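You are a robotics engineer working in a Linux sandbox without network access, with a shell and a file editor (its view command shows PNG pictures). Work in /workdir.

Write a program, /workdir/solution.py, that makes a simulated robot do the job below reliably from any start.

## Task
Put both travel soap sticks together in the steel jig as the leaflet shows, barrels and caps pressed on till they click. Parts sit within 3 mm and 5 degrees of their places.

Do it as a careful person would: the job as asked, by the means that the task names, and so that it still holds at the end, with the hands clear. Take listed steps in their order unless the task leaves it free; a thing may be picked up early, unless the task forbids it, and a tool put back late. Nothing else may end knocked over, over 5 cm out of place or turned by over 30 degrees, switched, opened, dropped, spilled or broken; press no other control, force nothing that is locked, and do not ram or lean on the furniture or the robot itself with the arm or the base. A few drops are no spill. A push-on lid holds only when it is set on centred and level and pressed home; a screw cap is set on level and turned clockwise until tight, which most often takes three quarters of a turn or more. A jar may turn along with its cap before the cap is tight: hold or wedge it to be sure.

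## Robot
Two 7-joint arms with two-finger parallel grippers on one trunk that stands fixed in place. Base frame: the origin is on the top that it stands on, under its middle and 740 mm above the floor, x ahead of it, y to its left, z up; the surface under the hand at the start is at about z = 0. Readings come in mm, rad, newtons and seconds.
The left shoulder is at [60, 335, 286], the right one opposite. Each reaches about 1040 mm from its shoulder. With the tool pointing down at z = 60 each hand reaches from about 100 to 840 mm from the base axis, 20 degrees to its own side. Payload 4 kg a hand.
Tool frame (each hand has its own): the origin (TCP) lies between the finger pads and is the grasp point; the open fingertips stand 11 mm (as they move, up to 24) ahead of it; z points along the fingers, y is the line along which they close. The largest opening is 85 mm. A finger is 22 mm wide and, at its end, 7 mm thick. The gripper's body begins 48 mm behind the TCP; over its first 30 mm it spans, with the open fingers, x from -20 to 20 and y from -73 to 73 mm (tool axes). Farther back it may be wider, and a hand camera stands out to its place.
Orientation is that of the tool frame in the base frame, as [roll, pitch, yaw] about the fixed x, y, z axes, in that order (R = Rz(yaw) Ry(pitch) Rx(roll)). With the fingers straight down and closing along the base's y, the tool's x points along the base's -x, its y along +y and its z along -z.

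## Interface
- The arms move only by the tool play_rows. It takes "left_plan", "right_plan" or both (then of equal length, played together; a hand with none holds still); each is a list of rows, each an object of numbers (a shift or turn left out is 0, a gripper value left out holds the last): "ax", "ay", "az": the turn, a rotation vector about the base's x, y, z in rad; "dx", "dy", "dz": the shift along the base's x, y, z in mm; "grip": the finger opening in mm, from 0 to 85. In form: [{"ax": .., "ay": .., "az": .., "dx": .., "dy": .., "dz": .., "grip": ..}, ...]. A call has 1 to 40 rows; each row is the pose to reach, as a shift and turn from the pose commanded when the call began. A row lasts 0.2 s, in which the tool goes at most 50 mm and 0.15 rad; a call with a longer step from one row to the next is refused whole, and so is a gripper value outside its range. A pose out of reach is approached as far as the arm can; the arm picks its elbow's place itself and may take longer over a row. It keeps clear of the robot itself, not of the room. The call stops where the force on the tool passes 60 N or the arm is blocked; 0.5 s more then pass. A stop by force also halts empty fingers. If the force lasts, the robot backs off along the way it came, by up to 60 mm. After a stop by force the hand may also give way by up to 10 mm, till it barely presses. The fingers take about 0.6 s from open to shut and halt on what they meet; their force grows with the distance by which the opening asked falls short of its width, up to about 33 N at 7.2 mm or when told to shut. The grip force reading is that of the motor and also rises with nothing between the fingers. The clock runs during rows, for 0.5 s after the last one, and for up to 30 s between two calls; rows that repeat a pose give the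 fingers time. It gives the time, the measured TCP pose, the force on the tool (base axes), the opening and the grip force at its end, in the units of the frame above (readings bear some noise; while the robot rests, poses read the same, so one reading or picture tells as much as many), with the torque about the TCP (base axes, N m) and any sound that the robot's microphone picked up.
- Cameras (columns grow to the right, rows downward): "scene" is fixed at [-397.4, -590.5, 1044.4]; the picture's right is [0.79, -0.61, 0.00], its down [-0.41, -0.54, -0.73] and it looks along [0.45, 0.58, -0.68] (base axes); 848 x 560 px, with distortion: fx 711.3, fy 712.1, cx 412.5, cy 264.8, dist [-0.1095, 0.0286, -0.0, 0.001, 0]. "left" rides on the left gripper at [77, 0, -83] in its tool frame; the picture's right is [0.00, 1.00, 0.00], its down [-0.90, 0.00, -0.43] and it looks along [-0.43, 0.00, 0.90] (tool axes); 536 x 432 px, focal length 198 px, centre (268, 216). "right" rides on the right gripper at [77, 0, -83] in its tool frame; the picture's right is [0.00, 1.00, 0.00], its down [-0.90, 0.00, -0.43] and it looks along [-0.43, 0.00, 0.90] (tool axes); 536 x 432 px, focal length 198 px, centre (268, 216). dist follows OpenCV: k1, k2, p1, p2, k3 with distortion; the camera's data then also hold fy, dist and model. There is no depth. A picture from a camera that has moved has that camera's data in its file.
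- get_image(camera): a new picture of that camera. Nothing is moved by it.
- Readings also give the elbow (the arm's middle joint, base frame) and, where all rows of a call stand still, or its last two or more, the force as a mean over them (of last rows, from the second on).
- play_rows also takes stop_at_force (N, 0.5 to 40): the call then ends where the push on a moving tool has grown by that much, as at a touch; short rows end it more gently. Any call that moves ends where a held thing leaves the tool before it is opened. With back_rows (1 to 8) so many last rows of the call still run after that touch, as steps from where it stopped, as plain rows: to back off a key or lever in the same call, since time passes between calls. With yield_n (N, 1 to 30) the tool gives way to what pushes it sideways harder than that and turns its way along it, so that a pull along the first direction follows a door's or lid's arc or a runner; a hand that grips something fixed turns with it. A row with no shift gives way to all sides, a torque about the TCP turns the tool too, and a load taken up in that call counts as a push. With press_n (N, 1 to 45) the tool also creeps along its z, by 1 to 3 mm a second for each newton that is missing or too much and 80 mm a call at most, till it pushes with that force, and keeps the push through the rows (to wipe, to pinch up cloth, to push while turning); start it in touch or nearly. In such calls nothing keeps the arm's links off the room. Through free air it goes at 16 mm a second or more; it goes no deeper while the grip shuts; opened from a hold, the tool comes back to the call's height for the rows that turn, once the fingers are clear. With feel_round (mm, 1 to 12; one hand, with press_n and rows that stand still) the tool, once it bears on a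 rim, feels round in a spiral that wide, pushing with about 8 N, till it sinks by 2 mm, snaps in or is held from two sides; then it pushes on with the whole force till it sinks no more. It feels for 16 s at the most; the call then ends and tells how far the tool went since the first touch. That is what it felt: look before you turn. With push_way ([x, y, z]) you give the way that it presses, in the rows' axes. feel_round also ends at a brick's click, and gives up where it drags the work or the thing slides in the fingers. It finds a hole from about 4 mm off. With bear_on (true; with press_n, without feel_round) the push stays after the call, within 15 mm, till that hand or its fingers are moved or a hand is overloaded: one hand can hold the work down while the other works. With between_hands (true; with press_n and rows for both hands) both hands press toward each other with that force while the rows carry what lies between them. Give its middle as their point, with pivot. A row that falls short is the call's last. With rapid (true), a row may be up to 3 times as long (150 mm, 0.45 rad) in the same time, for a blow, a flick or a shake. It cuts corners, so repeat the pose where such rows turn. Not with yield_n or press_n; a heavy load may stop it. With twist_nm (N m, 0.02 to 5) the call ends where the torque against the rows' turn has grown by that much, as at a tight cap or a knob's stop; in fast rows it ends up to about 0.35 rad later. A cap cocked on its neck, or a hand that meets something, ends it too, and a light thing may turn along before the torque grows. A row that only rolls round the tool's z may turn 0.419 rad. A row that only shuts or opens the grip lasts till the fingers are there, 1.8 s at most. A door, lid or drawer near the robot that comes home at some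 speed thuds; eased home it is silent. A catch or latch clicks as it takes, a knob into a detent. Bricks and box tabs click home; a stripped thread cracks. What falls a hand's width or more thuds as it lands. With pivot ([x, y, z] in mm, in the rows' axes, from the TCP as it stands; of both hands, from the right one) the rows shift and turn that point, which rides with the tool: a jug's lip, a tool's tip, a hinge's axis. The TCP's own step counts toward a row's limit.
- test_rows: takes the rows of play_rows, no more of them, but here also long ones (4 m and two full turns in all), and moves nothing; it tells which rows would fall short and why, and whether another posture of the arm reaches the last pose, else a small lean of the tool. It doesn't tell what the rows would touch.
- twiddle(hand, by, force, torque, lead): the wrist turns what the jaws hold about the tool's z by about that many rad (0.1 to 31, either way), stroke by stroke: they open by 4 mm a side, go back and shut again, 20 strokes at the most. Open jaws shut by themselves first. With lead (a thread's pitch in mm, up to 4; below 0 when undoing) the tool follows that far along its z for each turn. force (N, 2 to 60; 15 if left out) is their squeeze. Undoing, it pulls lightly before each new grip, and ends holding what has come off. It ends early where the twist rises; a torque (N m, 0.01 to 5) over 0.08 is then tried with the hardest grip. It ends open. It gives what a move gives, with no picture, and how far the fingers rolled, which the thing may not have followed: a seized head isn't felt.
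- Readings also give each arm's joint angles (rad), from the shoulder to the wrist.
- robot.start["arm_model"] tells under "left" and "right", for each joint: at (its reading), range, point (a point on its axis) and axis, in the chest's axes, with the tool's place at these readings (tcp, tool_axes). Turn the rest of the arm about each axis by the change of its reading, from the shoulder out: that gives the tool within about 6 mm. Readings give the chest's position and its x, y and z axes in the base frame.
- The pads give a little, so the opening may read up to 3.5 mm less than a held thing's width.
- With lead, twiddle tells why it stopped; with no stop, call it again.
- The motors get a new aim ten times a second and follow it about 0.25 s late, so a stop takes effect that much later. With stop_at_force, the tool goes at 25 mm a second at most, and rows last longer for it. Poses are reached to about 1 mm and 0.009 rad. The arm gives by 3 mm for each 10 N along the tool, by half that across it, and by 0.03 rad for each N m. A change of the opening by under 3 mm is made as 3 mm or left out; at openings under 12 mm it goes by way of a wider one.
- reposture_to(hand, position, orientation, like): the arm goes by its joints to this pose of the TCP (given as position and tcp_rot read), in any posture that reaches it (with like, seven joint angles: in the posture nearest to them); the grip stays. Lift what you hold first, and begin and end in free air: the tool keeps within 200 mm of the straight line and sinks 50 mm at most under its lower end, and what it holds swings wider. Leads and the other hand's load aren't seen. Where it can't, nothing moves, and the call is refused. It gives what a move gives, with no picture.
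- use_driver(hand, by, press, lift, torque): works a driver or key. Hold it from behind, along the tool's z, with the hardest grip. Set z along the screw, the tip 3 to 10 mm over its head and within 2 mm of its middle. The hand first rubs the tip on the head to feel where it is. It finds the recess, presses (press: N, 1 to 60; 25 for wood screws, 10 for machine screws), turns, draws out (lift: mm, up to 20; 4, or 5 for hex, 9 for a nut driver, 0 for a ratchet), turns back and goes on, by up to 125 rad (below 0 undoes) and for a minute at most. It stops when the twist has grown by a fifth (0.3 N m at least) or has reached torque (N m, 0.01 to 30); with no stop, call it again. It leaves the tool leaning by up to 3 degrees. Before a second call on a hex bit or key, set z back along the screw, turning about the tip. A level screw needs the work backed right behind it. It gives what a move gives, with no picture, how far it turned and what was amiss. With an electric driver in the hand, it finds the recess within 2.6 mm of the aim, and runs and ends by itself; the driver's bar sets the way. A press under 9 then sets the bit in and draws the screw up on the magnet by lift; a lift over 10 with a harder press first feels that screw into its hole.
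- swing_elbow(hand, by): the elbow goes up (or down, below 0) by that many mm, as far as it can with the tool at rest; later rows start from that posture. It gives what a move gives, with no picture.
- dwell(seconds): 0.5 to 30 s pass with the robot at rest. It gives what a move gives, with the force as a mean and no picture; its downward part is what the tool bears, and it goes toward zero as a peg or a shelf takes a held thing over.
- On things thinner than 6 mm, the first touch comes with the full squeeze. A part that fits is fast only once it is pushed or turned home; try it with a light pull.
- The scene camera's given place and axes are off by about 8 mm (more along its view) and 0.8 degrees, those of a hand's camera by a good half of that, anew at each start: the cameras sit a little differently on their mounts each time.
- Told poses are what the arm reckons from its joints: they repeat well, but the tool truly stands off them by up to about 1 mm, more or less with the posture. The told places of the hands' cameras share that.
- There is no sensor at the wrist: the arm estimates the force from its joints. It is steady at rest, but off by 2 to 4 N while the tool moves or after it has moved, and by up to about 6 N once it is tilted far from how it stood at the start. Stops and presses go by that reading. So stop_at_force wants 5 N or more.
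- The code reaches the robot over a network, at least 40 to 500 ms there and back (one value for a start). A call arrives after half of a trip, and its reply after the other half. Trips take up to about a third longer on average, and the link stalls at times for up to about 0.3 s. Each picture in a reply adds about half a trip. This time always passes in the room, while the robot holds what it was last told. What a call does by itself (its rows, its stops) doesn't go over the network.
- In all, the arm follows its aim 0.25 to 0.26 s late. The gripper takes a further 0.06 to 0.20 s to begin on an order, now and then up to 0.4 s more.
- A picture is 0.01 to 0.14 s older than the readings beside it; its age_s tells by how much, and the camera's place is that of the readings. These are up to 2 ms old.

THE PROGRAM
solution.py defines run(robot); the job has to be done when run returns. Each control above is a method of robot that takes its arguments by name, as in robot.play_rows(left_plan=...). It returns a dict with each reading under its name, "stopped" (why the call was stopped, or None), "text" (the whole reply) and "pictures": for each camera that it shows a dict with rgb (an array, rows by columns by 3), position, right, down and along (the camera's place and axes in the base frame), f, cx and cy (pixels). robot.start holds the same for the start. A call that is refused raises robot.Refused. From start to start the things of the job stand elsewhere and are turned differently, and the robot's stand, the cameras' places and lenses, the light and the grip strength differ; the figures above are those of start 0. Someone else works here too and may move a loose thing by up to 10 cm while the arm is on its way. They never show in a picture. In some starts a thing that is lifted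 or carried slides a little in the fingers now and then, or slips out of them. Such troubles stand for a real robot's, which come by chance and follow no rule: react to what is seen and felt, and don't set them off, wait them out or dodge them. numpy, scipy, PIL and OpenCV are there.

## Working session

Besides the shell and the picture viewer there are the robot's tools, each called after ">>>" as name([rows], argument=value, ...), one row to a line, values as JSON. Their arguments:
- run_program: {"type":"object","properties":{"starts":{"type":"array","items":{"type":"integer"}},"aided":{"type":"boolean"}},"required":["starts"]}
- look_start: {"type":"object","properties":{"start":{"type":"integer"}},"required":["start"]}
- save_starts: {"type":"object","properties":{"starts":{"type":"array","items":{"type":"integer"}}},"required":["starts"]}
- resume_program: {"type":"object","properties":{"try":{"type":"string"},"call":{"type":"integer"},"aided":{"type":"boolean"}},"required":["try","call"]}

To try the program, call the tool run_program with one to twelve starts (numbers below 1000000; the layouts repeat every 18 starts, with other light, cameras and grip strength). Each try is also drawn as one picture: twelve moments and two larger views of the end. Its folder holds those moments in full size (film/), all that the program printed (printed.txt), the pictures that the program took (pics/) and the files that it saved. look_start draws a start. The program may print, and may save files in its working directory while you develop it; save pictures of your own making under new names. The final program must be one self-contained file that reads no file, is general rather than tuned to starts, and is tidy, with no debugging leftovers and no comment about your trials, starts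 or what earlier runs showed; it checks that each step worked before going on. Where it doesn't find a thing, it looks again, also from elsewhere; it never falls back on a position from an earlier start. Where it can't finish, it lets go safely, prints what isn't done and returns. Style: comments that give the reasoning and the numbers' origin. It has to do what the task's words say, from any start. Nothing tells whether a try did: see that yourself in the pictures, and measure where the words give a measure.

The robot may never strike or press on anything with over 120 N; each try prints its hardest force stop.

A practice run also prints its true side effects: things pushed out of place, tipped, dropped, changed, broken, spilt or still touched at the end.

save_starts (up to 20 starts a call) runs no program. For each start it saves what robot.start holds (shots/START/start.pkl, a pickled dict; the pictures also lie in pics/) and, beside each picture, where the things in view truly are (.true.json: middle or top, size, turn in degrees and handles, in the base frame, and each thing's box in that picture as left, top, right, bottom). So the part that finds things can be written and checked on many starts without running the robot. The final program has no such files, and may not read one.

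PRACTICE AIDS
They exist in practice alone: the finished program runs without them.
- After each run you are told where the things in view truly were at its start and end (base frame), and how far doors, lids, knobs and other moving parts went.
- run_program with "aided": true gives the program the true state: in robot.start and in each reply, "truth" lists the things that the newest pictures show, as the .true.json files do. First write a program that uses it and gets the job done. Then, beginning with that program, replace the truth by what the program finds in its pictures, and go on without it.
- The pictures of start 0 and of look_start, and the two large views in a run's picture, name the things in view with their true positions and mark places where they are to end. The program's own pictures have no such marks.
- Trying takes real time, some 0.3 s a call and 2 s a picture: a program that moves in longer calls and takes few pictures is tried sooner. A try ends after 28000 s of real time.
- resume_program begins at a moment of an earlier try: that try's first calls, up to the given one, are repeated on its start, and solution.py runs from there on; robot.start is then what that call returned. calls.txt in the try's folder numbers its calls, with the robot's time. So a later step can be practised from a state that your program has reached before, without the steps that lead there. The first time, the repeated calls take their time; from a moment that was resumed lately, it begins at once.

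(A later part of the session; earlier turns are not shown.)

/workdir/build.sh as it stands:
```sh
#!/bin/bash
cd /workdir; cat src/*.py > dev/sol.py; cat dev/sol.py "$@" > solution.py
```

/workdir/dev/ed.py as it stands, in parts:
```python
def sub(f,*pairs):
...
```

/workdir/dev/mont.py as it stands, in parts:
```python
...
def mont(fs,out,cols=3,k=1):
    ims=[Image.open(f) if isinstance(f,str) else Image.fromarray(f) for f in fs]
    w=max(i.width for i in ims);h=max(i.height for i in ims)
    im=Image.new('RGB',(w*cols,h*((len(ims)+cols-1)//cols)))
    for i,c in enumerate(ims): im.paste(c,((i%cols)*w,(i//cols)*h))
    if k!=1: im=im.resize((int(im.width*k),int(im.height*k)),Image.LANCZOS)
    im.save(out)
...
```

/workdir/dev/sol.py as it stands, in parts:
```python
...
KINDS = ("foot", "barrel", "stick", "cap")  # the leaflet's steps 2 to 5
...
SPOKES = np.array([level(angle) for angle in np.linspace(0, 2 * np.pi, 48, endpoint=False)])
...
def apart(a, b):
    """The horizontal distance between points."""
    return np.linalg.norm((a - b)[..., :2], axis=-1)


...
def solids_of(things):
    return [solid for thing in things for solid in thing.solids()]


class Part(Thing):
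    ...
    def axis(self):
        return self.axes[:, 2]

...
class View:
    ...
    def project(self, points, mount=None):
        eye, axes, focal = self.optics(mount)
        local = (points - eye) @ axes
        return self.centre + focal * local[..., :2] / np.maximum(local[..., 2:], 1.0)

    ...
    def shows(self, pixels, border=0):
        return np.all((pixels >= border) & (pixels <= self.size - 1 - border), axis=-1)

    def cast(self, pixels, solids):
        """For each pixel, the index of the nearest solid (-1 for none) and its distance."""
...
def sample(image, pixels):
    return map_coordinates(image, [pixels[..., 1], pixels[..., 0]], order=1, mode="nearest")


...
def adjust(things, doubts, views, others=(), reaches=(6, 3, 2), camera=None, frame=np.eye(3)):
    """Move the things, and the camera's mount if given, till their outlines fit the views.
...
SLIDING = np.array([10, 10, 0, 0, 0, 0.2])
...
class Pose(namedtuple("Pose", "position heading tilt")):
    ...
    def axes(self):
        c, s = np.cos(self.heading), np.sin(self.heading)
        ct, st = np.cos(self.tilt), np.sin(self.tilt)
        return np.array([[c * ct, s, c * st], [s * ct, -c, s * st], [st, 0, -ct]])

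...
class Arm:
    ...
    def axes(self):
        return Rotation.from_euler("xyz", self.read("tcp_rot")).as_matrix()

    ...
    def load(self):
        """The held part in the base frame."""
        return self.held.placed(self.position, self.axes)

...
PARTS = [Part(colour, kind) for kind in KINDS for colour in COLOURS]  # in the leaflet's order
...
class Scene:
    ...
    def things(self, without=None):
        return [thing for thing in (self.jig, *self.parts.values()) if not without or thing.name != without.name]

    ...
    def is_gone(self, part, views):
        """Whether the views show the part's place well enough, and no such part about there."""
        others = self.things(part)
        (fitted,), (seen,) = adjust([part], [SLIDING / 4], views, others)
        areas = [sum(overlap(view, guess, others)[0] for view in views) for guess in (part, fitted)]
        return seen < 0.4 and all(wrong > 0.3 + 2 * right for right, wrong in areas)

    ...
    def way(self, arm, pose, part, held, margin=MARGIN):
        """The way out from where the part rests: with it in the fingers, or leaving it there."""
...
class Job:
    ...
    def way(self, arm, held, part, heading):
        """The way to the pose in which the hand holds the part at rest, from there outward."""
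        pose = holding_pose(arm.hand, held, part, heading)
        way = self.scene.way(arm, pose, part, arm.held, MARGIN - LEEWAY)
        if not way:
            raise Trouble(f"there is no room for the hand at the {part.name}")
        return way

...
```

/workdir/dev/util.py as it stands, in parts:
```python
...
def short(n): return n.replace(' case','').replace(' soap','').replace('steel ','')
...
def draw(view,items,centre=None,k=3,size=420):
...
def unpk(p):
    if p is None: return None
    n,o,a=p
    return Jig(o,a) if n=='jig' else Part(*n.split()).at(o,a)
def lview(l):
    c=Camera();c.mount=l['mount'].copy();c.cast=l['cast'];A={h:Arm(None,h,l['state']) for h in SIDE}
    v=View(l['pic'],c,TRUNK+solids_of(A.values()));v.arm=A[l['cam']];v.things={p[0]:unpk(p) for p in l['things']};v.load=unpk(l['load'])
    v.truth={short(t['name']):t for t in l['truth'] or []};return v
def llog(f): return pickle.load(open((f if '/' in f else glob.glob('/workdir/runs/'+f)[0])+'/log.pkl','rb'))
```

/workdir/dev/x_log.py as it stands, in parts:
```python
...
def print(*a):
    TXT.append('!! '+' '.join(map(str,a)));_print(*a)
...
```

```bash
cd /workdir && cat src/50_planning.py; cat dev/x_log.py dev/ed.py dev/stat.py dev/show.py dev/util.py dev/replay.py
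```

```text
# ---------------------------------------------------------------------------
# Planning grips and paths
# ---------------------------------------------------------------------------

MARGIN = 6.0  # planned gap to anything that is not meant to be touched
LEEWAY = 3.0  # how much of it may be lost when a close look corrects a place
ROOMY = 20.0  # gaps from here on are all as good
OVERHEAD = 85.0  # in transit, hand and load stay above the tallest loose part
HIGH = 230.0  # with the TCP this high, hand and load clear the finished cases and the bracket
HEADINGS = np.radians(np.arange(0, 360, 15))
FITTING_TILTS = np.radians([0, 10, -10, 20, -20, 30, -30, 40, -40, 50])
TURNING_TILTS = np.radians(np.arange(-175, 180, 10))
# Fingertips above a part's underside: 2 mm over the ring's rim for a foot and over the
# barrel's for a stick; barrel and cap get the pads' whole length, for pressing.
GRIP_HEIGHT = {"foot": 8.0, "barrel": 14.0, "stick": 56.0, "cap": 9.0}


def grip_at(part, tilt, pad_point, height):
    """The part in the tool's frame: upright when the tool has this tilt, and with the point
    between the pads on its axis at this height."""
    axes = Pose(None, 0.0, tilt).axes
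    tcp = height * UP - axes @ (pad_point + fingertip(2 * part.radius) * UP)
    return part.at(np.zeros(3), np.eye(3)).within(tcp, axes)


def grips(part, fitting):
    """The ways to hold the part."""
    if not fitting:
        # To be fetched or turned over, a part is held at its middle by the very tips.
        return [grip_at(part, tilt, -2 * UP, part.height / 2) for tilt in TURNING_TILTS]
    # The more the pads are tilted, the nearer to their low corner they have to take it.
    corners = -11 * np.clip(FITTING_TILTS / np.radians(45), -1, 1)
    return [grip_at(part, tilt, np.array([x, 0, 0]), GRIP_HEIGHT[part.kind] + (11 - abs(x)) * abs(np.sin(tilt)))
            for tilt, x in zip(FITTING_TILTS, corners)]


def open_for(part):
    return 2 * part.radius + 14


def holding_pose(hand, held, part, heading):
    """The pose with this heading in which what is held coincides with the part."""
    lean = np.arctan2(part.axis @ level(heading), part.axis[2])
    pose = Pose(None, heading, wrap(np.arctan2(held.axis[0], -held.axis[2]) - lean))
    # Of a standing part the underside matters most.
    along = 0 if part.axis[2] > 0.9 else part.height / 2
    position = part.origin + along * part.axis - pose.axes @ (held.origin + along * held.axis)
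    return unwound(hand, pose._replace(position=position))


def headings_for(part):
    """The fingers have to close square to the part's axis."""
    if abs(part.axis[2]) > np.cos(0.15):
        return HEADINGS
    return np.arctan2(part.axis[1], part.axis[0]) + np.array([0, np.pi])


@lru_cache(maxsize=None)
def hand_points(opening):
    return np.vstack([solid.surface() for solid in hand_shape(opening) + [CAMERA_BODY]])


class Space:
    """Where one hand, with a given opening and load, may go.

    The solids that are `close`, like the table, need no margin: they are what the part rests on."""

    def __init__(self, hand, opening, held, table, solids, close=()):
        self.hand, self.table, self.solids = hand, table, [*solids, *close]
        self.bodies = [hand_points(round(opening))]
        if held:
            self.bodies.append(np.vstack([solid.surface() for solid in held.solids()]))
        self.credit = np.zeros((len(self.bodies), len(self.solids) + 1))
        self.credit[0, len(solids):] = self.credit[1:, -1] = MARGIN
        self.credit[1:, len(solids):-1] = np.inf
        corners = np.array([solid.corners() for solid in self.solids])
        self.low, self.high = corners.min(1) - ROOMY, corners.max(1) + ROOMY

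    def gaps(self, pose):
        """From the hand and the load (rows) to each solid and to the table (columns)."""
        gaps = np.full(self.credit.shape, ROOMY)
        for own, body in zip(gaps, self.bodies):
            points = pose.position + body @ pose.axes.T
            own[-1] = np.min(points[:, 2] - self.table.read(self.table.heights, points))
            for i in np.flatnonzero(np.all((points.min(0) < self.high) & (points.max(0) > self.low), 1)):
                own[i] = self.solids[i].distance(points[points[:, 2] < self.high[i, 2]]).min()
        return np.minimum(gaps, ROOMY) + self.credit

    def in_reach(self, pose):
        """The elbow folds till the wrist is 243 mm from the shoulder, the wrist bends by 2.1 rad
        and the last joint turns 3.05 rad each way; a wandering elbow uses up some of both. The
        wrist also keeps off the shoulder's axis and away from walls."""
        wrist, shoulder = pose.wrist, SHOULDER[self.hand]
        return (255 < np.linalg.norm(wrist - shoulder) < 715 and apart(wrist, shoulder) > 110
                and -150 < wrist[0] < 500 and -0.9 < pose.tilt < 1.2 and wrist_bend(self.hand, pose) < 1.9
                and abs(pose.heading - arm_bearing(self.hand, pose)) < 2.8)

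    def allows(self, path, margin):
        """Each pose after the first keeps the margin; the way there loses none of what there was."""
        if not all(self.in_reach(pose) and self.gaps(pose).min() >= margin for pose in path[:0:-1]):
            return False
        least = np.minimum(self.gaps(path[0]), margin) - 1
        return all(self.in_reach(pose) and np.all(self.gaps(pose) >= least)
                   for pose in subdivided(path, 15, 0.05))

    def way_out(self, pose, lift, margin):
        """The poses from this one up into the open, the first `lift` mm straight up; or None.

        Where something overhangs, the way slants, or it runs level till it is clear."""
        lowest = min(np.min(body @ pose.axes[2]) for body in self.bodies) + pose.position[2]
        rise = max(OVERHEAD - lowest, lift + 45)  # from there the camera sees past the load
        options = [(0, False), *product((-25, 25, -50, 50, -80, 80), (False, True))]
        # A tilt that brings the camera over the load is made up for by backing away.
        for aside, is_level in sorted(options, key=lambda option: abs(option[0] + 60 * max(pose.tilt, 0))):
            shift = aside * level(pose.heading)
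            corners = [lift * UP] + [shift + lift * UP] * is_level + [shift + rise * UP]
            way = [pose] + [pose.shifted(corner) for corner in corners]
            if self.allows(way + [way[-1].raised(HIGH)], margin):
                return way
        return None

    def crossings(self, start, goal, margin):
        """Paths between two poses in the open, the lowest and most direct first.

        The detours do their turning in front of the robot, where there is most room."""
        for height, hub in product((0, 150, 190, HIGH, 300, 380), (None, (240, 100), (300, 250))):
            path = [start.raised(height), goal.raised(height), goal]
            if hub:
                place = mirrored(self.hand, *hub, max(pose.position[2] for pose in path), 0, 0).position
                path[1:1] = [start._replace(position=place), goal._replace(position=place)]
            path = [b for a, b in zip([start] + path, path) if a.steps_to(b, 0.1, 0.001) > 1] or [goal]
            if self.allows([start] + path, margin):
                yield path



import pickle,traceback
np.set_printoptions(suppress=True,precision=1,linewidth=200)
LOG=[];TXT=[];TRUTH={}
def _short(n): return n.replace(' case','').replace(' soap','').replace('steel ','')
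class Rec:
    def __init__(s,r): s.r=r;s.start=r.start;s.Refused=r.Refused;s.n=0
    def __getattr__(s,name):
        def f(**k):
            try: r=getattr(s.r,name)(**k);s.n+=1
            except s.Refused as e: TXT.append('  #%d REFUSED %s %s'%(s.n,name,str(e)[:150]));raise
            if name=='get_image':
                s.last=r
                for t in r.get('truth') or []: TRUTH[_short(t['name'])]=t
            else:
                ex=[l for l in r['text'].split('\n') if l.startswith('heard') or 'fall short' in l or 'fell short' in l]
                if ex or (r.get('stopped') and 'as much as' not in r['stopped']): TXT.append('  #%d %s %s %s'%(s.n,name,r.get('stopped'),[e[:170] for e in ex]))
            return r
        return f
class DevJob(Job):
    def look(s,arm):
        v=_Job.look(s,arm);r=s.robot.last
        pk=lambda t:(t.name,t.origin,t.axes)
        LOG.append(dict(cam=arm.hand,n=s.robot.n,pic=r['pictures'][arm.hand],truth=r.get('truth'),mount=arm.camera.mount.copy(),cast=arm.camera.cast,
            things=[pk(t) for t in s.scene.things() if t],load=pk(arm.load) if arm.held else None,
            state={k:v for k,v in arm.readings.items() if k not in('pictures','truth','text','arm_model')}))
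        return v
    def note(s,tag,*a):
        if tag=='move':
            m=a[0];t='MOVE %s %s tilt %.0f pick %.0f place %.0f goal %s %s'%(m.held.name,m.arm.hand,np.degrees(np.arctan2(m.held.axis[0],-m.held.axis[2])),np.degrees(m.pick),np.degrees(m.place),m.goal.origin,m.goal.axis)
        elif isinstance(a[0],Thing):
            f,o,seen=a;T=TRUTH.get(f.name);t='  %s %s d%s lean %.1f seen %.2f'%(tag,f.name,f.origin-o.origin,np.degrees(np.arccos(min(1,f.axes[2,2]))),seen)
            if T: t+=' err%s tilt %s'%(f.middle-T['centre'],T.get('tilt'))
        else: t='  %s %s'%(tag,' '.join(str(np.round(x,1)) if not isinstance(x,(bool,str)) else str(x) for x in a))
        TXT.append('[%d/%d]'%(s.robot.n,len(LOG)-1)+t)
_print=print
def print(*a):
    TXT.append('!! '+' '.join(map(str,a)));_print(*a)
_run=run;_Job=Job;Job=DevJob
def run(robot):
    try: _run(Rec(robot))
    except Exception: print(traceback.format_exc()[-400:])
    pickle.dump(LOG,open('log.pkl','wb'));open('notes.txt','w').write('\n'.join(TXT)+'\n')
def sub(f,*pairs):
    import glob
    p=glob.glob('/workdir/src/'+f+'*')[0] if '/' not in f else f;s=open(p).read()
    for pr in pairs:
        if len(pr)==2:
            a,b=pr;assert a in s,a;s=s.replace(a,b)
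        else:
            a,e,b=pr;i=s.index(a);j=s.index(e,i+1) if e else len(s);s=s[:i]+b+s[j:]
    open(p,'w').write(s)
import sys,re,numpy as np
for f in sys.argv[1:]:
    N=open(f+'/notes.txt').read();out=[]
    for blk in N.split('MOVE ')[1:]:
        w=blk.split();s=w[0][0]+w[1][0]+w[2][0].upper()+w[4]
        felt=re.findall(r'felt (\w+) (\S+)',blk);pr=re.findall(r'pressed (\w+)',blk)
        s+=':'+','.join(('c' if a=='True' else '')+b for a,b in felt)+'p'*len(pr)
        for m in re.finditer(r'held \w+ \w+ d\[(.*?)\] lean (\S+)',blk):
            d=np.array(m[1].split(),float)
            if np.linalg.norm(d)>2:s+=' H%s/%s'%(d.round().astype(int),m[2])
        lo=[(float(m[2]),m[1]) for m in re.finditer(r'  (measure|held|jig) .*seen (\S+)',blk)]
        if lo and min(lo)[0]<.7:s+=' low %s %s'%min(lo)
        if '!! Set' in blk:s+=' !!'
        out.append(s)
    print(f[5:],' | '.join(out),'| tr',N.count('test_rows'),'ref',N.count('REFUSED'))
from util import *
ims=[]
for a in sys.argv[1:]:
    if ':' not in a: L=llog(a);continue
    i,n,k=a.split(':');n=n.replace('_',' ');v=lview(L[int(i)]);t=v.things.get(n) or v.load
    oth=[o for o in [*v.things.values(),v.load] if o and o is not t]
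    ims.append(draw(v,[(e,t) for e in find_edges([v],t,oth,3)],t.middle,float(k),320))
    if n!='jig':print(a,overlap(v,t,oth).ravel(),v.camera.cast,v.rgb[tuple(np.clip(v.project(t.origin+t.axis*t.height),0,v.size-1).astype(int)[::-1])])
    v.rgb=np.dstack([v.maps['purple']>0,v.maps['green']>0,v.maps['grey']>0])*200.
    ims.append(draw(v,[],t.middle,float(k),320))
mont(ims,'v.png',4)
import sys,pickle,glob,numpy as np,cv2
sys.path.insert(0,'/workdir/dev')
import sol; from sol import *; from mont import mont
np.set_printoptions(suppress=True,precision=2,linewidth=200)
def short(n): return n.replace(' case','').replace(' soap','').replace('steel ','')
def things_of(truth):
    T={}
    for t in truth:
        n=short(t['name']);c=np.array(t['centre'])
        if n=='jig':T[n]=Jig([c[0],c[1],0],turn([0,0,np.radians(t['yaw'])]))
        elif n.split()[0] in COLOURS: T[n]=Part(*n.split()).at([c[0],c[1],t['foot_top_z'][0]])
    return T
def view_of(l,mount):
    s=l['state'];h=l['cam'];p=np.array(s[h+'_position']);R=Rotation.from_euler('xyz',s[h+'_tcp_rot']).as_matrix()
    v=View(l['pic'],mount,TRUNK+[b.placed(p,R) for b in hand_shape(s[h+'_gripper_width'])]);v.tcp=p;v.R=R;return v
def draw(view,items,centre=None,k=3,size=420):
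    c=view.project(centre) if centre is not None else view.size/2
    sz=(size,size) if centre is not None else tuple(int(a) for a in view.size*k)
    M=np.array([[k,0,sz[0]/2-k*c[0]],[0,k,sz[1]/2-k*c[1]]])
    im=cv2.warpAffine(view.rgb.clip(0,255).astype('u1'),M,sz,flags=cv2.INTER_CUBIC)
    for e,t in items:
        for P,col in((e.pixels,(255,255,0)),(view.project(t.origin+e.local@t.axes.T),(255,0,0))):
            for q in P@M[:,:2].T+M[:,2]: cv2.circle(im,(int(round(q[0])),int(round(q[1]))),1,col,-1)
    return im
def unpk(p):
    if p is None: return None
    n,o,a=p
    return Jig(o,a) if n=='jig' else Part(*n.split()).at(o,a)
def lview(l):
    c=Camera();c.mount=l['mount'].copy();c.cast=l['cast'];A={h:Arm(None,h,l['state']) for h in SIDE}
    v=View(l['pic'],c,TRUNK+solids_of(A.values()));v.arm=A[l['cam']];v.things={p[0]:unpk(p) for p in l['things']};v.load=unpk(l['load'])
    v.truth={short(t['name']):t for t in l['truth'] or []};return v
def llog(f): return pickle.load(open((f if '/' in f else glob.glob('/workdir/runs/'+f)[0])+'/log.pkl','rb'))
from util import *
import re
for f in sys.argv[1:]:
    L=llog(f);J=[];M=[];G=[]
    for m in re.finditer(r'\[\d+/(\d+)\]  (measure|jig) (\w+(?: \w+)?) d',open(f+'/notes.txt').read()):
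        v=lview(L[int(m[1])]);p=v.things[m[3]];o=[t for t in [*v.things.values(),v.load] if t and t is not p]
        if m[2]=='jig':
            J.append((adjust([p],[SLIDING],[v],o)[1][0],m[1]))
        else: M.append((match(p,SLIDING,[v],o).score,m[1]+m[3],overlap(v,p,o)[0].sum()))
        S=Scene([]);S.parts=dict(v.things);S.jig=S.parts.pop('jig');v.screens+=v.load.solids() if v.load else []
        G+=[m[1]+q.name for q in S.parts.values() if apart(q.middle,v.arm.position)<200 and S.is_gone(q,[v])]
    print(f[5:],'jig %.2f %s'%min(J),['%.2f %s %.2f'%x for x in sorted(M)[:2]],'least area %.2f %s %.2f'%min(M,key=lambda x:x[2]),G,flush=True)
```

```bash
cd /workdir && cat > /tmp/e.py <<'EOF'
import sys;sys.path.insert(0,'dev')
from ed import sub
sub('60',('''        """Whether the views show the part's place well enough, and no such part about there."""
        others = self.things(part)
''','''        """Whether the views show the part's place well enough, and no such part about there."""
        if any(f"{part.colour} {kind}" in self.home for kind in KINDS[KINDS.index(part.kind) + 1:]):
            return False  # what was fitted over it hides it and keeps it there
        others = self.things(part)
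'''),
('''        self.home = {name for name in self.home if not self.is_gone(self.parts[name], views)}
''','''        for part in PARTS[::-1]:
            if part.name in self.home and self.is_gone(self.parts[part.name], views):
                self.home.remove(part.name)
'''))
EOF
python3 /tmp/e.py && ./build.sh dev/x_log.py && python3 dev/stat.py runs/017*; grep -v test_rows runs/017_start38/notes.txt | grep -n -B12 -A8 "other way" | cut -c1-200
```

```text
017_start21 gfL10: !! | gfL10: H[-2  0 -1]/0.4 !! | gfR0:0.1 | pfR0:0.0 | gbR0: !! | gbR85: | gbL55: H[-2 -1  2]/0.4 low 0.66 held | gbR0:5.0p | pbL0:4.9p | gsL0:-0.1 | psR-20:-0.6 | gcL-20:c0.1 | pcL0:0.7p | tr 0 ref 0
017_start22 gfL-10:0.0 | pfL0:0.3 | gbR-10:2.3p | pbL-10:1.8p | gsL0:-0.6 | psR0:0.3 | gcR0:c-0.7 H[ 1  0 -2]/0.1 | pcL0: !! | tr 0 ref 0
017_start23 gfR-10:0.1 | pfL-10:2.1p H[0 0 2]/0.2 | gbR0:3.9p | pbL-10:3.8p | gsR0:-0.5 | psL0:-0.1 | gcL0:c0.4 | pcR0:1.1p | tr 0 ref 0
017_start31 gfR0:-0.3 | pfR-10:0.0 | gbL-10:3.3p | pbR0:3.6pp | gsR0:-0.8 | psR-10:-0.3 | gcR0:c0.2 | pcL-10:c0.2 | tr 0 ref 1
017_start32 gfL0:1.7 | pfL0:-0.2 | gbL0:2.6p | pbL0:6.1p H[-1 -1  1]/0.1 | gsL-20:-0.3 | psR-10:-0.2 | gcL-20:c-0.5 | pcL0:c2.5 H[-1 -1  2]/0.1 | tr 0 ref 0
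017_start33 gfL-10: !! | gfL-10:0.2 low 0.66 measure | pfL0:0.1 | gbL0:3.0p | pbL0:4.2p | gsL0:-0.6 | psR0:-0.2 | gcL0:c0.1 | pcL0:c0.0 | tr 0 ref 0
017_start38 gfR0:0.3 | pfR0:-0.5 | gbR0:4.2p | pbL0:5.7p H[-1 -1  2]/0.3 | gsL-30:-0.4 | psR0:-0.3 | gcL0: !! | gcL0: !! | gcR85: | gcL55: !! | gcR45: !! | gcR95: | gcL65: H[0 0 2]/0.0 | gcR0:c0.6 | pcL0:c0.1 | tr 1 ref 0
80-[255/53]  width 35.2
81-  #256 play_rows stopped in row 6 (left hand): the held thing left the tool; the commanded pose is now the measured one []
82-!! Setback: the green cap slipped out of the fingers.
83-[322/69]MOVE green cap right tilt 85 pick 22 place 0 goal [180. 210.  18.] [1. 0. 0.]
84-[325/70]  measure green cap d[-0.2 -1.3  0. ] lean 90.0 seen 0.93 err[2.5 0.9 0. ] tilt 90
85-[327/71]  measure green cap d[0.7 0.  0. ] lean 90.0 seen 0.97 err[3.2 0.9 0. ] tilt 90
86-[328/71]  width 36.0
87-[332/72]  held green cap d[ 0.  -0.6 -0.3] lean 90.1 seen 0.93 err[ 2.  -0.2 -1.4] tilt 90
88-[337/73]  measure green cap d[-0.5  3.9  0. ] lean 90.0 seen 0.95 err[ 2.5 -0.4  0. ] tilt 90
89-[342/73]MOVE green cap left tilt 55 pick -1 place -150 goal [200. 210.   0.] [0. 0. 1.]
90-[345/74]  measure green cap d[-1.6 -0.7  0. ] lean 90.0 seen 0.97 err[ 0.9 -1.   0. ] tilt 90
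91-[347/75]  measure green cap d[ 0.5 -0.3  0. ] lean 90.0 seen 0.96 err[ 1.4 -1.2  0. ] tilt 90
92:!! Setback: the green cap is the other way round.
93-[409/91]MOVE green cap right tilt 45 pick -1 place 90 goal [200. 210.   0.] [0. 0. 1.]
94-[412/92]  measure green cap d[ 2.8 -2.8  0. ] lean 90.0 seen 0.98 err[ 4.3 -0.7  0. ] tilt 90
95:!! Setback: the green cap is the other way round.
96-[476/108]MOVE green cap right tilt 95 pick 179 place 0 goal [180. 210.  18.] [1. 0. 0.]
97-[480/109]  measure green cap d[-1.7 -1.1  0. ] lean 90.0 seen 0.98 err[0.1 0.7 0. ] tilt 90
98-[482/110]  measure green cap d[-0.2 -0.2  0. ] lean 90.0 seen 0.99 err[-0.1  0.5  0. ] tilt 90
99-[483/110]  width 35.6
100-[488/111]  held green cap d[ 0.  -0.6  0.6] lean 90.0 seen 0.94 err[ 1.1 -0.6  0.1] tilt 89
101-[493/112]  measure green cap d[-0.3 -2.2  0. ] lean 90.0 seen 0.96 err[ 0.7 -0.2  0. ] tilt 90
102-[498/112]MOVE green cap left tilt 65 pick 0 place -150 goal [200. 210.   0.] [0. 0. 1.]
103-[501/113]  measure green cap d[-2.3 -0.4  0. ] lean 90.0 seen 0.96 err[-1.6 -0.6  0. ] tilt 90
```

```bash
cd /workdir && export OMP_NUM_THREADS=1 OPENBLAS_NUM_THREADS=1 && cat > /tmp/a.py <<'EOF'
import sys;sys.path.insert(0,'/workdir/dev')
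from util import *
L=llog('017_start38')
ims=[]
for i in list(range(54,116)):
    v=lview(L[i]);p=v.things.get('green cap')
    T=v.truth.get('green cap')
    if i in (70,71,73,74,75,92,109,110,112,113,114):
        print(i,p and p.axis,T and {k:T[k] for k in T if k in('centre','tilt','yaw','up','axis')})
        ims.append(draw(v,[],p.middle,5,320))
print(T)
mont(ims,'v.png',4)
EOF
python3 /tmp/a.py
```

```text
70 [0.93 0.37 0.  ] {'centre': [258.0, 108.0, 18.0], 'yaw': -68.0, 'tilt': 90}
71 [0.93 0.36 0.  ] {'centre': [258.0, 108.0, 18.0], 'yaw': -68.0, 'tilt': 90}
73 [1. 0. 0.] {'centre': [197.0, 214.0, 18.0], 'yaw': -90.0, 'tilt': 90}
74 [ 1.   -0.01  0.  ] {'centre': [197.0, 214.0, 18.0], 'yaw': -90.0, 'tilt': 90}
75 [ 1.   -0.01  0.  ] {'centre': [197.0, 214.0, 18.0], 'yaw': -90.0, 'tilt': 90}
92 [ 1.   -0.02  0.  ] {'centre': [197.0, 214.0, 18.0], 'yaw': -90.0, 'tilt': 90}
109 [-1.    0.01  0.  ] {'centre': [197.0, 214.0, 18.0], 'yaw': -90.0, 'tilt': 90}
110 [-1.  0.  0.] {'centre': [197.0, 214.0, 18.0], 'yaw': -90.0, 'tilt': 90}
112 [1. 0. 0.] {'centre': [199.0, 208.0, 18.0], 'yaw': 90.0, 'tilt': 90}
113 [1. 0. 0.] {'centre': [199.0, 208.0, 18.0], 'yaw': 90.0, 'tilt': 90}
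114 [1. 0. 0.] {'centre': [199.0, 208.0, 18.0], 'yaw': 90.0, 'tilt': 90}
{'name': 'green case cap', 'centre': [222.0, 223.0, 107.0], 'size': [36.0, 36.0, 40.0], 'yaw': -106.0, 'tilt': 1, 'foot_top_z': [86.0, 127.0]}
```

View /workdir/v.png

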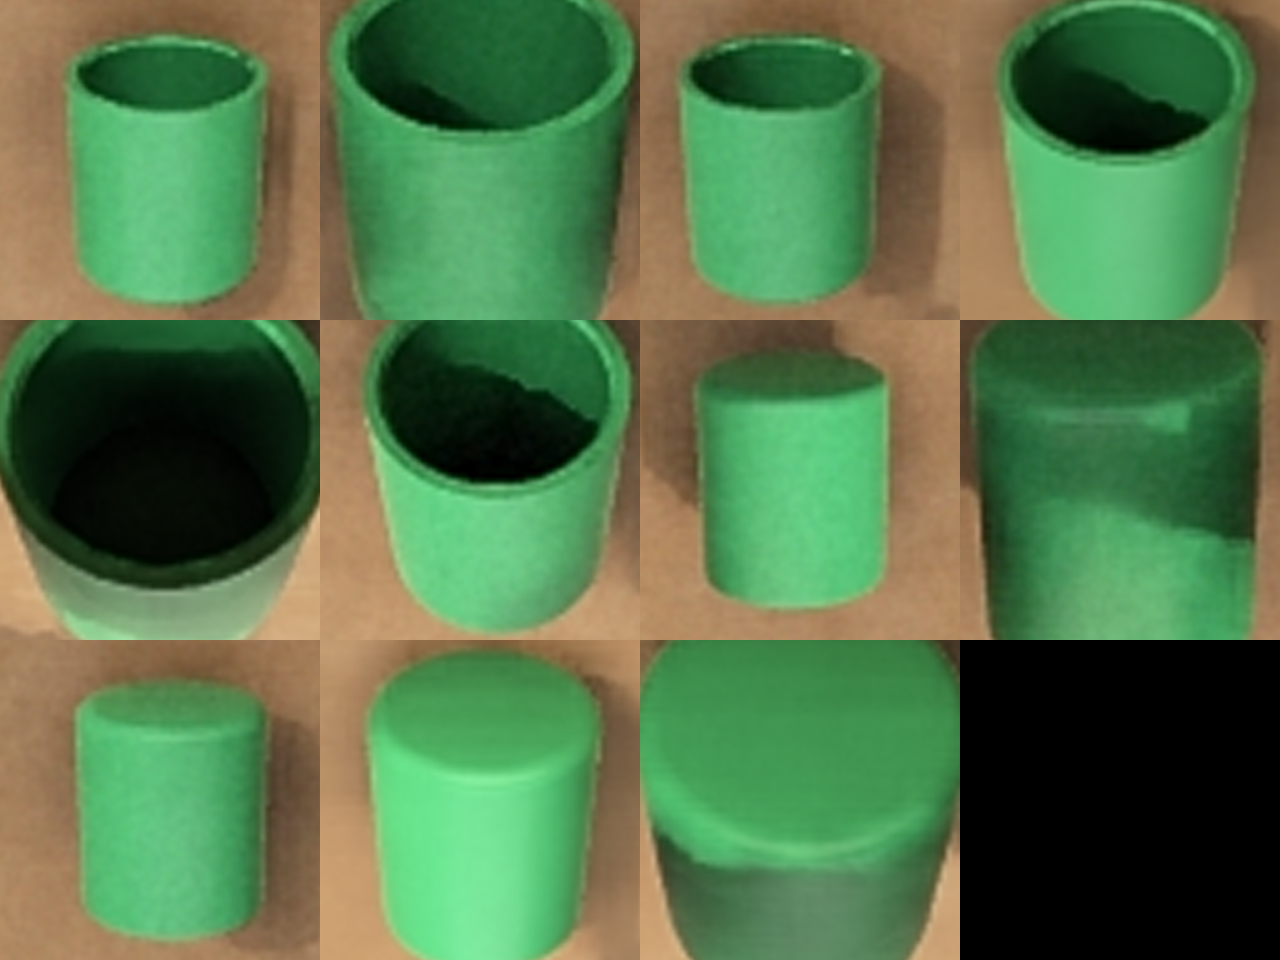

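```bash
cd /workdir && export OMP_NUM_THREADS=1 OPENBLAS_NUM_THREADS=1 && ls runs | tr '\n' ' ' && cat > /tmp/a.py <<'EOF'
import sys,os;sys.path.insert(0,'/workdir/dev')
from util import *
R=[]
for f in sorted(glob.glob('/workdir/runs/01[2-7]*')):
    if not os.path.exists(f+'/log.pkl'): continue
    L=llog(f)
    for i,l in enumerate(L):
        if 'things' not in l: break
        TT={short(t['name']):t for t in l['truth'] or []}
        for n in ('green cap','purple cap'):
            p=[unpk(q) for q in l['things'] if q[0]==n];T=TT.get(n)
            if not p or not T: continue
            p=p[0]
            if apart(p.middle,np.array(T['centre']))>6 or abs(abs(p.axis[2])-abs(np.cos(np.radians(T.get('tilt',0)))))>.1: continue
            if T.get('tilt',0)<20 and np.random.rand()>.1: continue
            v=lview(l);oth=[o for o in [*v.things.values(),v.load] if o and o.name!=n]
            (p,),(seen,)=adjust([p],[SLIDING/3],[v],oth)
            for end in(-1,1):
                centre=p.middle+end*p.axis*p.height/2
                pts=centre+np.array([r*SPOKES for r in (p.radius/2,p.radius-6,p.radius-1.3)])@p.axes.T
                pix,far=v.project(pts),np.linalg.norm(v.eye-centre)
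                facing=end*p.axis@(v.eye-centre)/far
                clear=v.shows(pix)&(v.cast(pix,solids_of(oth)+v.screens)[1]>far)
                if facing>.25 and clear.mean()>.7:
                    b=sample(v.rgb.mean(2),pix)[:,clear.all(0)]
                    R.append((np.median(b[0])/np.median(b[2]),np.median(b[0]/b[2]),np.median(b[1]/b[2]),facing,far,T.get('tilt',0),f[-11:],i,draw(v,[],centre,far/70,120)))
pickle.dump(R,open('/tmp/caps.pkl','wb'))
EOF
python3 /tmp/a.py; cat > /tmp/b.py <<'EOF'
import sys,os;sys.path.insert(0,'/workdir/dev')
from util import *
R=pickle.load(open('/tmp/caps.pkl','rb'))
A=np.array([r[:6] for r in R])
for nm,s in(('up',A[:,5]<20),('inv',A[:,5]>160),('lying',abs(A[:,5]-90)<20)):
    for lo,hi in((0,200),(200,350),(350,900)):
        t=s&(A[:,4]>lo)&(A[:,4]<=hi)
        if t.any():print(nm,lo,t.sum(),[np.percentile(A[t,k],[0,5,50,95,100]) for k in (0,1,2)])
Q=sorted([r for r in R if r[5]>20],key=lambda r:r[1]);ims=[]
for r in Q[:80]:
    im=r[-1].copy();cv2.putText(im,'%.2f %.2f'%(r[1],r[2]),(0,12),0,.45,(255,255,0));ims.append(im)
mont(ims,'v.png',10)
EOF
python3 /tmp/b.py
```

```text
002_start0 003_start2 005_start17 006_start17 007_start17 008_start17 009_start0 009_start14 009_start15 009_start5 010_start1 010_start10 010_start16 010_start17 010_start2 010_start26 010_start3 010_start4 010_start6 010_start7 011_start2 012_start0 012_start1 012_start16 012_start2 013_start0 014_start1 014_start16 014_start2 014_start3 014_start4 014_start5 015_start10 015_start11 015_start12 015_start5 015_start6 015_start7 015_start8 015_start9 016_start13 016_start14 016_start15 016_start17 016_start18 016_start19 016_start20 016_start7 017_start21 017_start22 017_start23 017_start31 017_start32 017_start33 017_start38 up 0 33 [array([0.79, 0.88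, 1.12, 1.4 , 1.64]), array([0.79, 0.88, 1.15, 1.38, 1.54]), array([0.74, 0.89, 1.15, 1.35, 1.42])]
up 200 57 [array([0.89, 0.98, 1.12, 1.27, 1.32]), array([0.86, 0.97, 1.12, 1.25, 1.32]), array([0.86, 0.97, 1.12, 1.26, 1.3 ])]
up 350 62 [array([0.98, 1.  , 1.09, 1.28, 1.44]), array([0.97, 1.  , 1.09, 1.27, 1.44]), array([0.98, 1.  , 1.09, 1.23, 1.33])]
inv 0 1 [array([0.22, 0.22, 0.22, 0.22, 0.22]), array([0.2, 0.2, 0.2, 0.2, 0.2]), array([0.25, 0.25, 0.25, 0.25, 0.25])]
inv 200 7 [array([0.19, 0.19, 0.22, 0.24, 0.24]), array([0.19, 0.19, 0.21, 0.25, 0.26]), array([0.23, 0.24, 0.26, 0.33, 0.36])]
inv 350 23 [array([0.18, 0.21, 0.25, 0.38, 0.42]), array([0.21, 0.21, 0.25, 0.38, 0.51]), array([0.18, 0.23, 0.27, 0.42, 0.52])]
lying 0 11 [array([0.15, 0.27, 0.72, 1.01, 1.06]), array([0.19, 0.27, 0.8 , 1.  , 1.04]), array([0.25, 0.28, 0.91, 1.05, 1.07])]
lying 200 2 [array([0.31, 0.34, 0.57, 0.8 , 0.83]), array([0.28, 0.3 , 0.51, 0.73, 0.75]), array([0.26, 0.29, 0.52, 0.76, 0.78])]
lying 350 6 [array([0.37, 0.38, 0.6 , 0.69, 0.69]), array([0.33, 0.35, 0.58, 0.72, 0.73]), array([0.51, 0.51, 0.65, 0.74, 0.76])]
```

View /workdir/v.png

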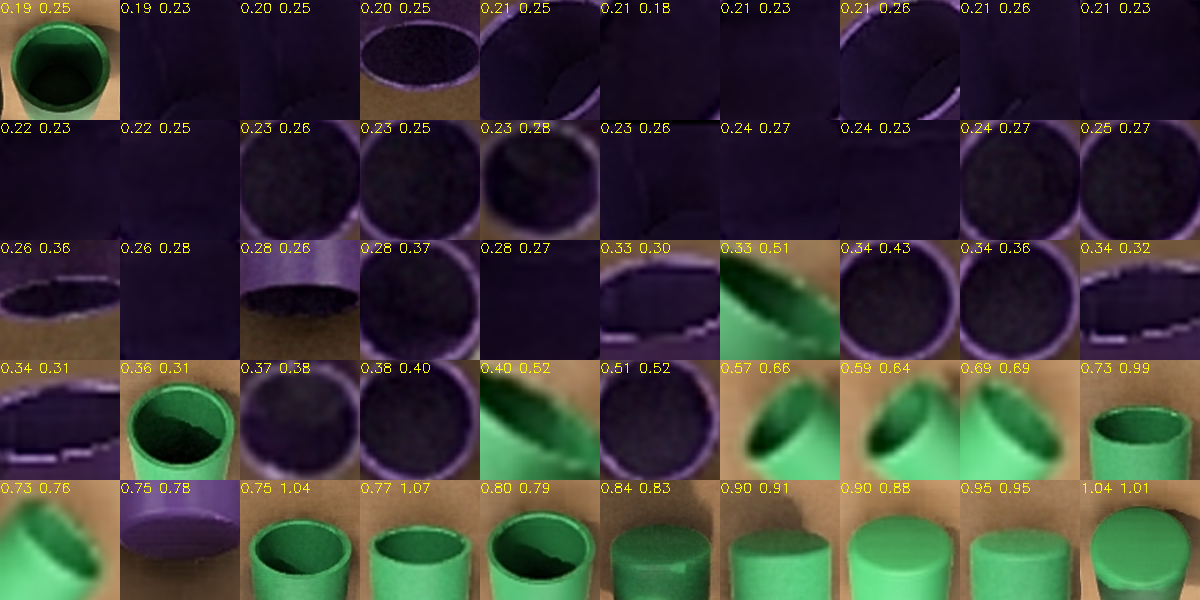

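```bash
cd /workdir && export OMP_NUM_THREADS=1 OPENBLAS_NUM_THREADS=1 && sed -i 's|for r in (p.radius/2,p.radius-6,p.radius-1.3)|for r in (p.radius/3,p.radius*2/3,p.radius-1.3)|; s|np.median(b\[0\])/np.median(b\[2\]),np.median(b\[0\]/b\[2\]),np.median(b\[1\]/b\[2\])|np.percentile(b[:2],10)/np.percentile(b[:2],90),np.percentile(b[:2],15)/np.median(b[2]),np.percentile(b[:2],15)/np.percentile(b[2],15)|' /tmp/a.py && python3 /tmp/a.py && sed -i "s|'%.2f %.2f'%(r\[1\],r\[2\]),(0,12),0,.45|'%.2f %.2f %.2f'%r[:3],(0,12),0,.42|; s|Q\[:80\]|Q[-30:]|" /tmp/b.py && python3 /tmp/b.py
```

```text
up 0 37 [array([0.48, 0.62, 0.88, 0.95, 0.96]), array([0.53, 0.58, 1.06, 1.38, 1.41]), array([0.96, 1.03, 1.27, 2.67, 2.86])]
up 200 68 [array([0.7 , 0.78, 0.93, 0.97, 0.99]), array([0.88, 0.92, 1.07, 1.2 , 1.23]), array([0.98, 1.07, 1.19, 1.31, 1.36])]
up 350 100 [array([0.77, 0.86, 0.94, 0.97, 0.98]), array([0.93, 0.96, 1.07, 1.24, 1.38]), array([1.  , 1.02, 1.16, 1.44, 1.56])]
inv 0 1 [array([0.61, 0.61, 0.61, 0.61, 0.61]), array([0.17, 0.17, 0.17, 0.17, 0.17]), array([0.19, 0.19, 0.19, 0.19, 0.19])]
inv 200 7 [array([0.47, 0.48, 0.59, 0.6 , 0.6 ]), array([0.15, 0.15, 0.17, 0.19, 0.2 ]), array([0.17, 0.17, 0.19, 0.22, 0.23])]
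inv 350 24 [array([0.42, 0.44, 0.64, 0.75, 0.76]), array([0.15, 0.18, 0.21, 0.29, 0.32]), array([0.18, 0.2 , 0.29, 0.49, 0.56])]
lying 0 11 [array([0.07, 0.09, 0.46, 0.9 , 0.91]), array([0.07, 0.1 , 0.61, 0.93, 0.95]), array([0.13, 0.18, 0.99, 1.24, 1.26])]
lying 200 2 [array([0.48, 0.49, 0.58, 0.68, 0.69]), array([0.2 , 0.22, 0.44, 0.65, 0.67]), array([0.4 , 0.43, 0.66, 0.9 , 0.92])]
lying 350 6 [array([0.27, 0.28, 0.39, 0.68, 0.69]), array([0.22, 0.22, 0.32, 0.6 , 0.6 ]), array([0.24, 0.25, 0.37, 0.73, 0.75])]
```

View /workdir/v.png

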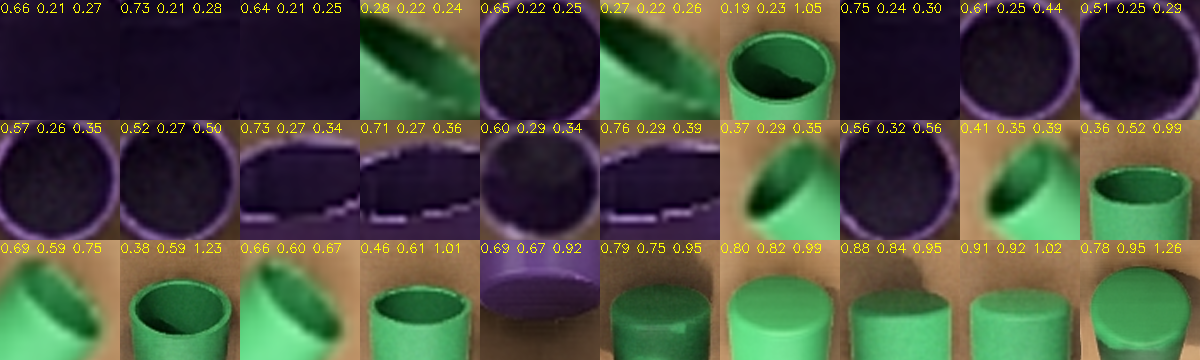

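```bash
cd /workdir && cat > /tmp/e.py <<'EOF'
import sys;sys.path.insert(0,'dev')
from ed import sub
sub('30',('''    A stick may be taken either way. A cap's open end looks a third as bright as its rim, its
    closed end at least as bright."""
''','''    A stick may be taken either way. The darkest of a cap's open end looks a quarter as bright
    as its rim, that of its closed end about as bright; a view in between casts no vote."""
'''),
('''        points = centre + np.array([r * SPOKES for r in (part.radius / 2, part.radius - 1.3)]) @ part.axes.T
''','''        points = centre + np.multiply.outer([0.33, 0.67, 0.93], part.radius * SPOKES) @ part.axes.T
'''),
('''            inner, rim = np.median(sample(view.rgb.mean(2), pixels)[:, clear.all(0)], axis=1)
            votes += end * np.sign(inner - 0.65 * rim) * facing / far ** 2
''','''            *inner, rim = sample(view.rgb.mean(2), pixels)[:, clear.all(0)]
            darkest = np.percentile(inner, 15) / np.median(rim)
            votes += end * (int(darkest > 0.75) - int(darkest < 0.45)) * facing / far ** 2
'''))
EOF
python3 /tmp/e.py && ./build.sh dev/x_log.py; grep REFUSED runs/017_start31/notes.txt; grep -v test_rows runs/017_start21/notes.txt | grep -B6 '!!' | cut -c1-170
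```

```text
  #87 REFUSED reposture_to it found no way there; nothing moved
[42/9]MOVE green foot left tilt 10 pick -75 place -75 goal [289.5 -13.   14. ] [0. 0. 1.]
[45/10]  measure green foot d[-1.5  0.6  0. ] lean 0.0 seen 0.92 err[-1.4  0.6 -0.3] tilt 0
!! Setback: the green foot is no longer where it was.
--
[96/23]  measure green foot d[-0.2  0.2  0. ] lean 0.0 seen 0.94 err[-2.   0.5 -0.3] tilt 0
[97/23]  width 34.3
[101/24]  held green foot d[-1.8 -0.5 -0.8] lean 0.4 seen 0.93 err[-2.6 -0.1 -1.2] tilt 0
[101/24]  jig jig d[-2.2  0.3  0. ] lean 0.0 seen 0.99 err[-2.5  0.7  3. ] tilt 0
[103/24]  aligned [-0.1  0.7 12.4]
  #104 play_rows stopped in row 4 (left hand): the held thing left the tool; the commanded pose is now the measured one []
!! Setback: the green foot slipped out of the fingers.
--
[206/49]  measure purple foot d[ 0.1 -0.3  0. ] lean 0.0 seen 0.93 err[-0.2 -0.7 -0.3] tilt 0
[213/49]MOVE green barrel right tilt 0 pick 60 place 60 goal [289.4 -13.5  31. ] [0. 0. 1.]
[216/50]  measure green barrel d[ 1.  -0.6  0. ] lean 0.0 seen 0.94 err[-0.   0.3  0. ] tilt 0
[218/51]  measure green barrel d[-0.1 -0.4  0. ] lean 0.0 seen 0.90 err[-0.2 -0.2  0. ] tilt 0
[219/51]  width 34.8
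  #222 play_rows stopped in row 7 (right hand): the held thing left the tool; the commanded pose is now the measured one ['heard: thud']
!! Setback: the green barrel slipped out of the fingers.
--
[449/96]  aligned [ 0.1  0.5 40.3]
[451/97]  held purple cap d[ 0.1 -0.2  1. ] lean 0.1 seen 0.97 err[-1.3  0.5  0.7] tilt 1
[451/97]  felt False 0.7 [ 0.3 -0.5  0.7]
  #452 play_rows None ['heard: snap']
[453/97]  pressed True [0.6 1.3 3.2] [-0.  -0.7 -2.5]
[456/98]  measure purple cap d[ 0.3 -0.5  0. ] lean 0.0 seen 0.96 err[-1.4  0.7  0. ] tilt 0
!! Both soap sticks are put together; barrels and caps clicked home.
```

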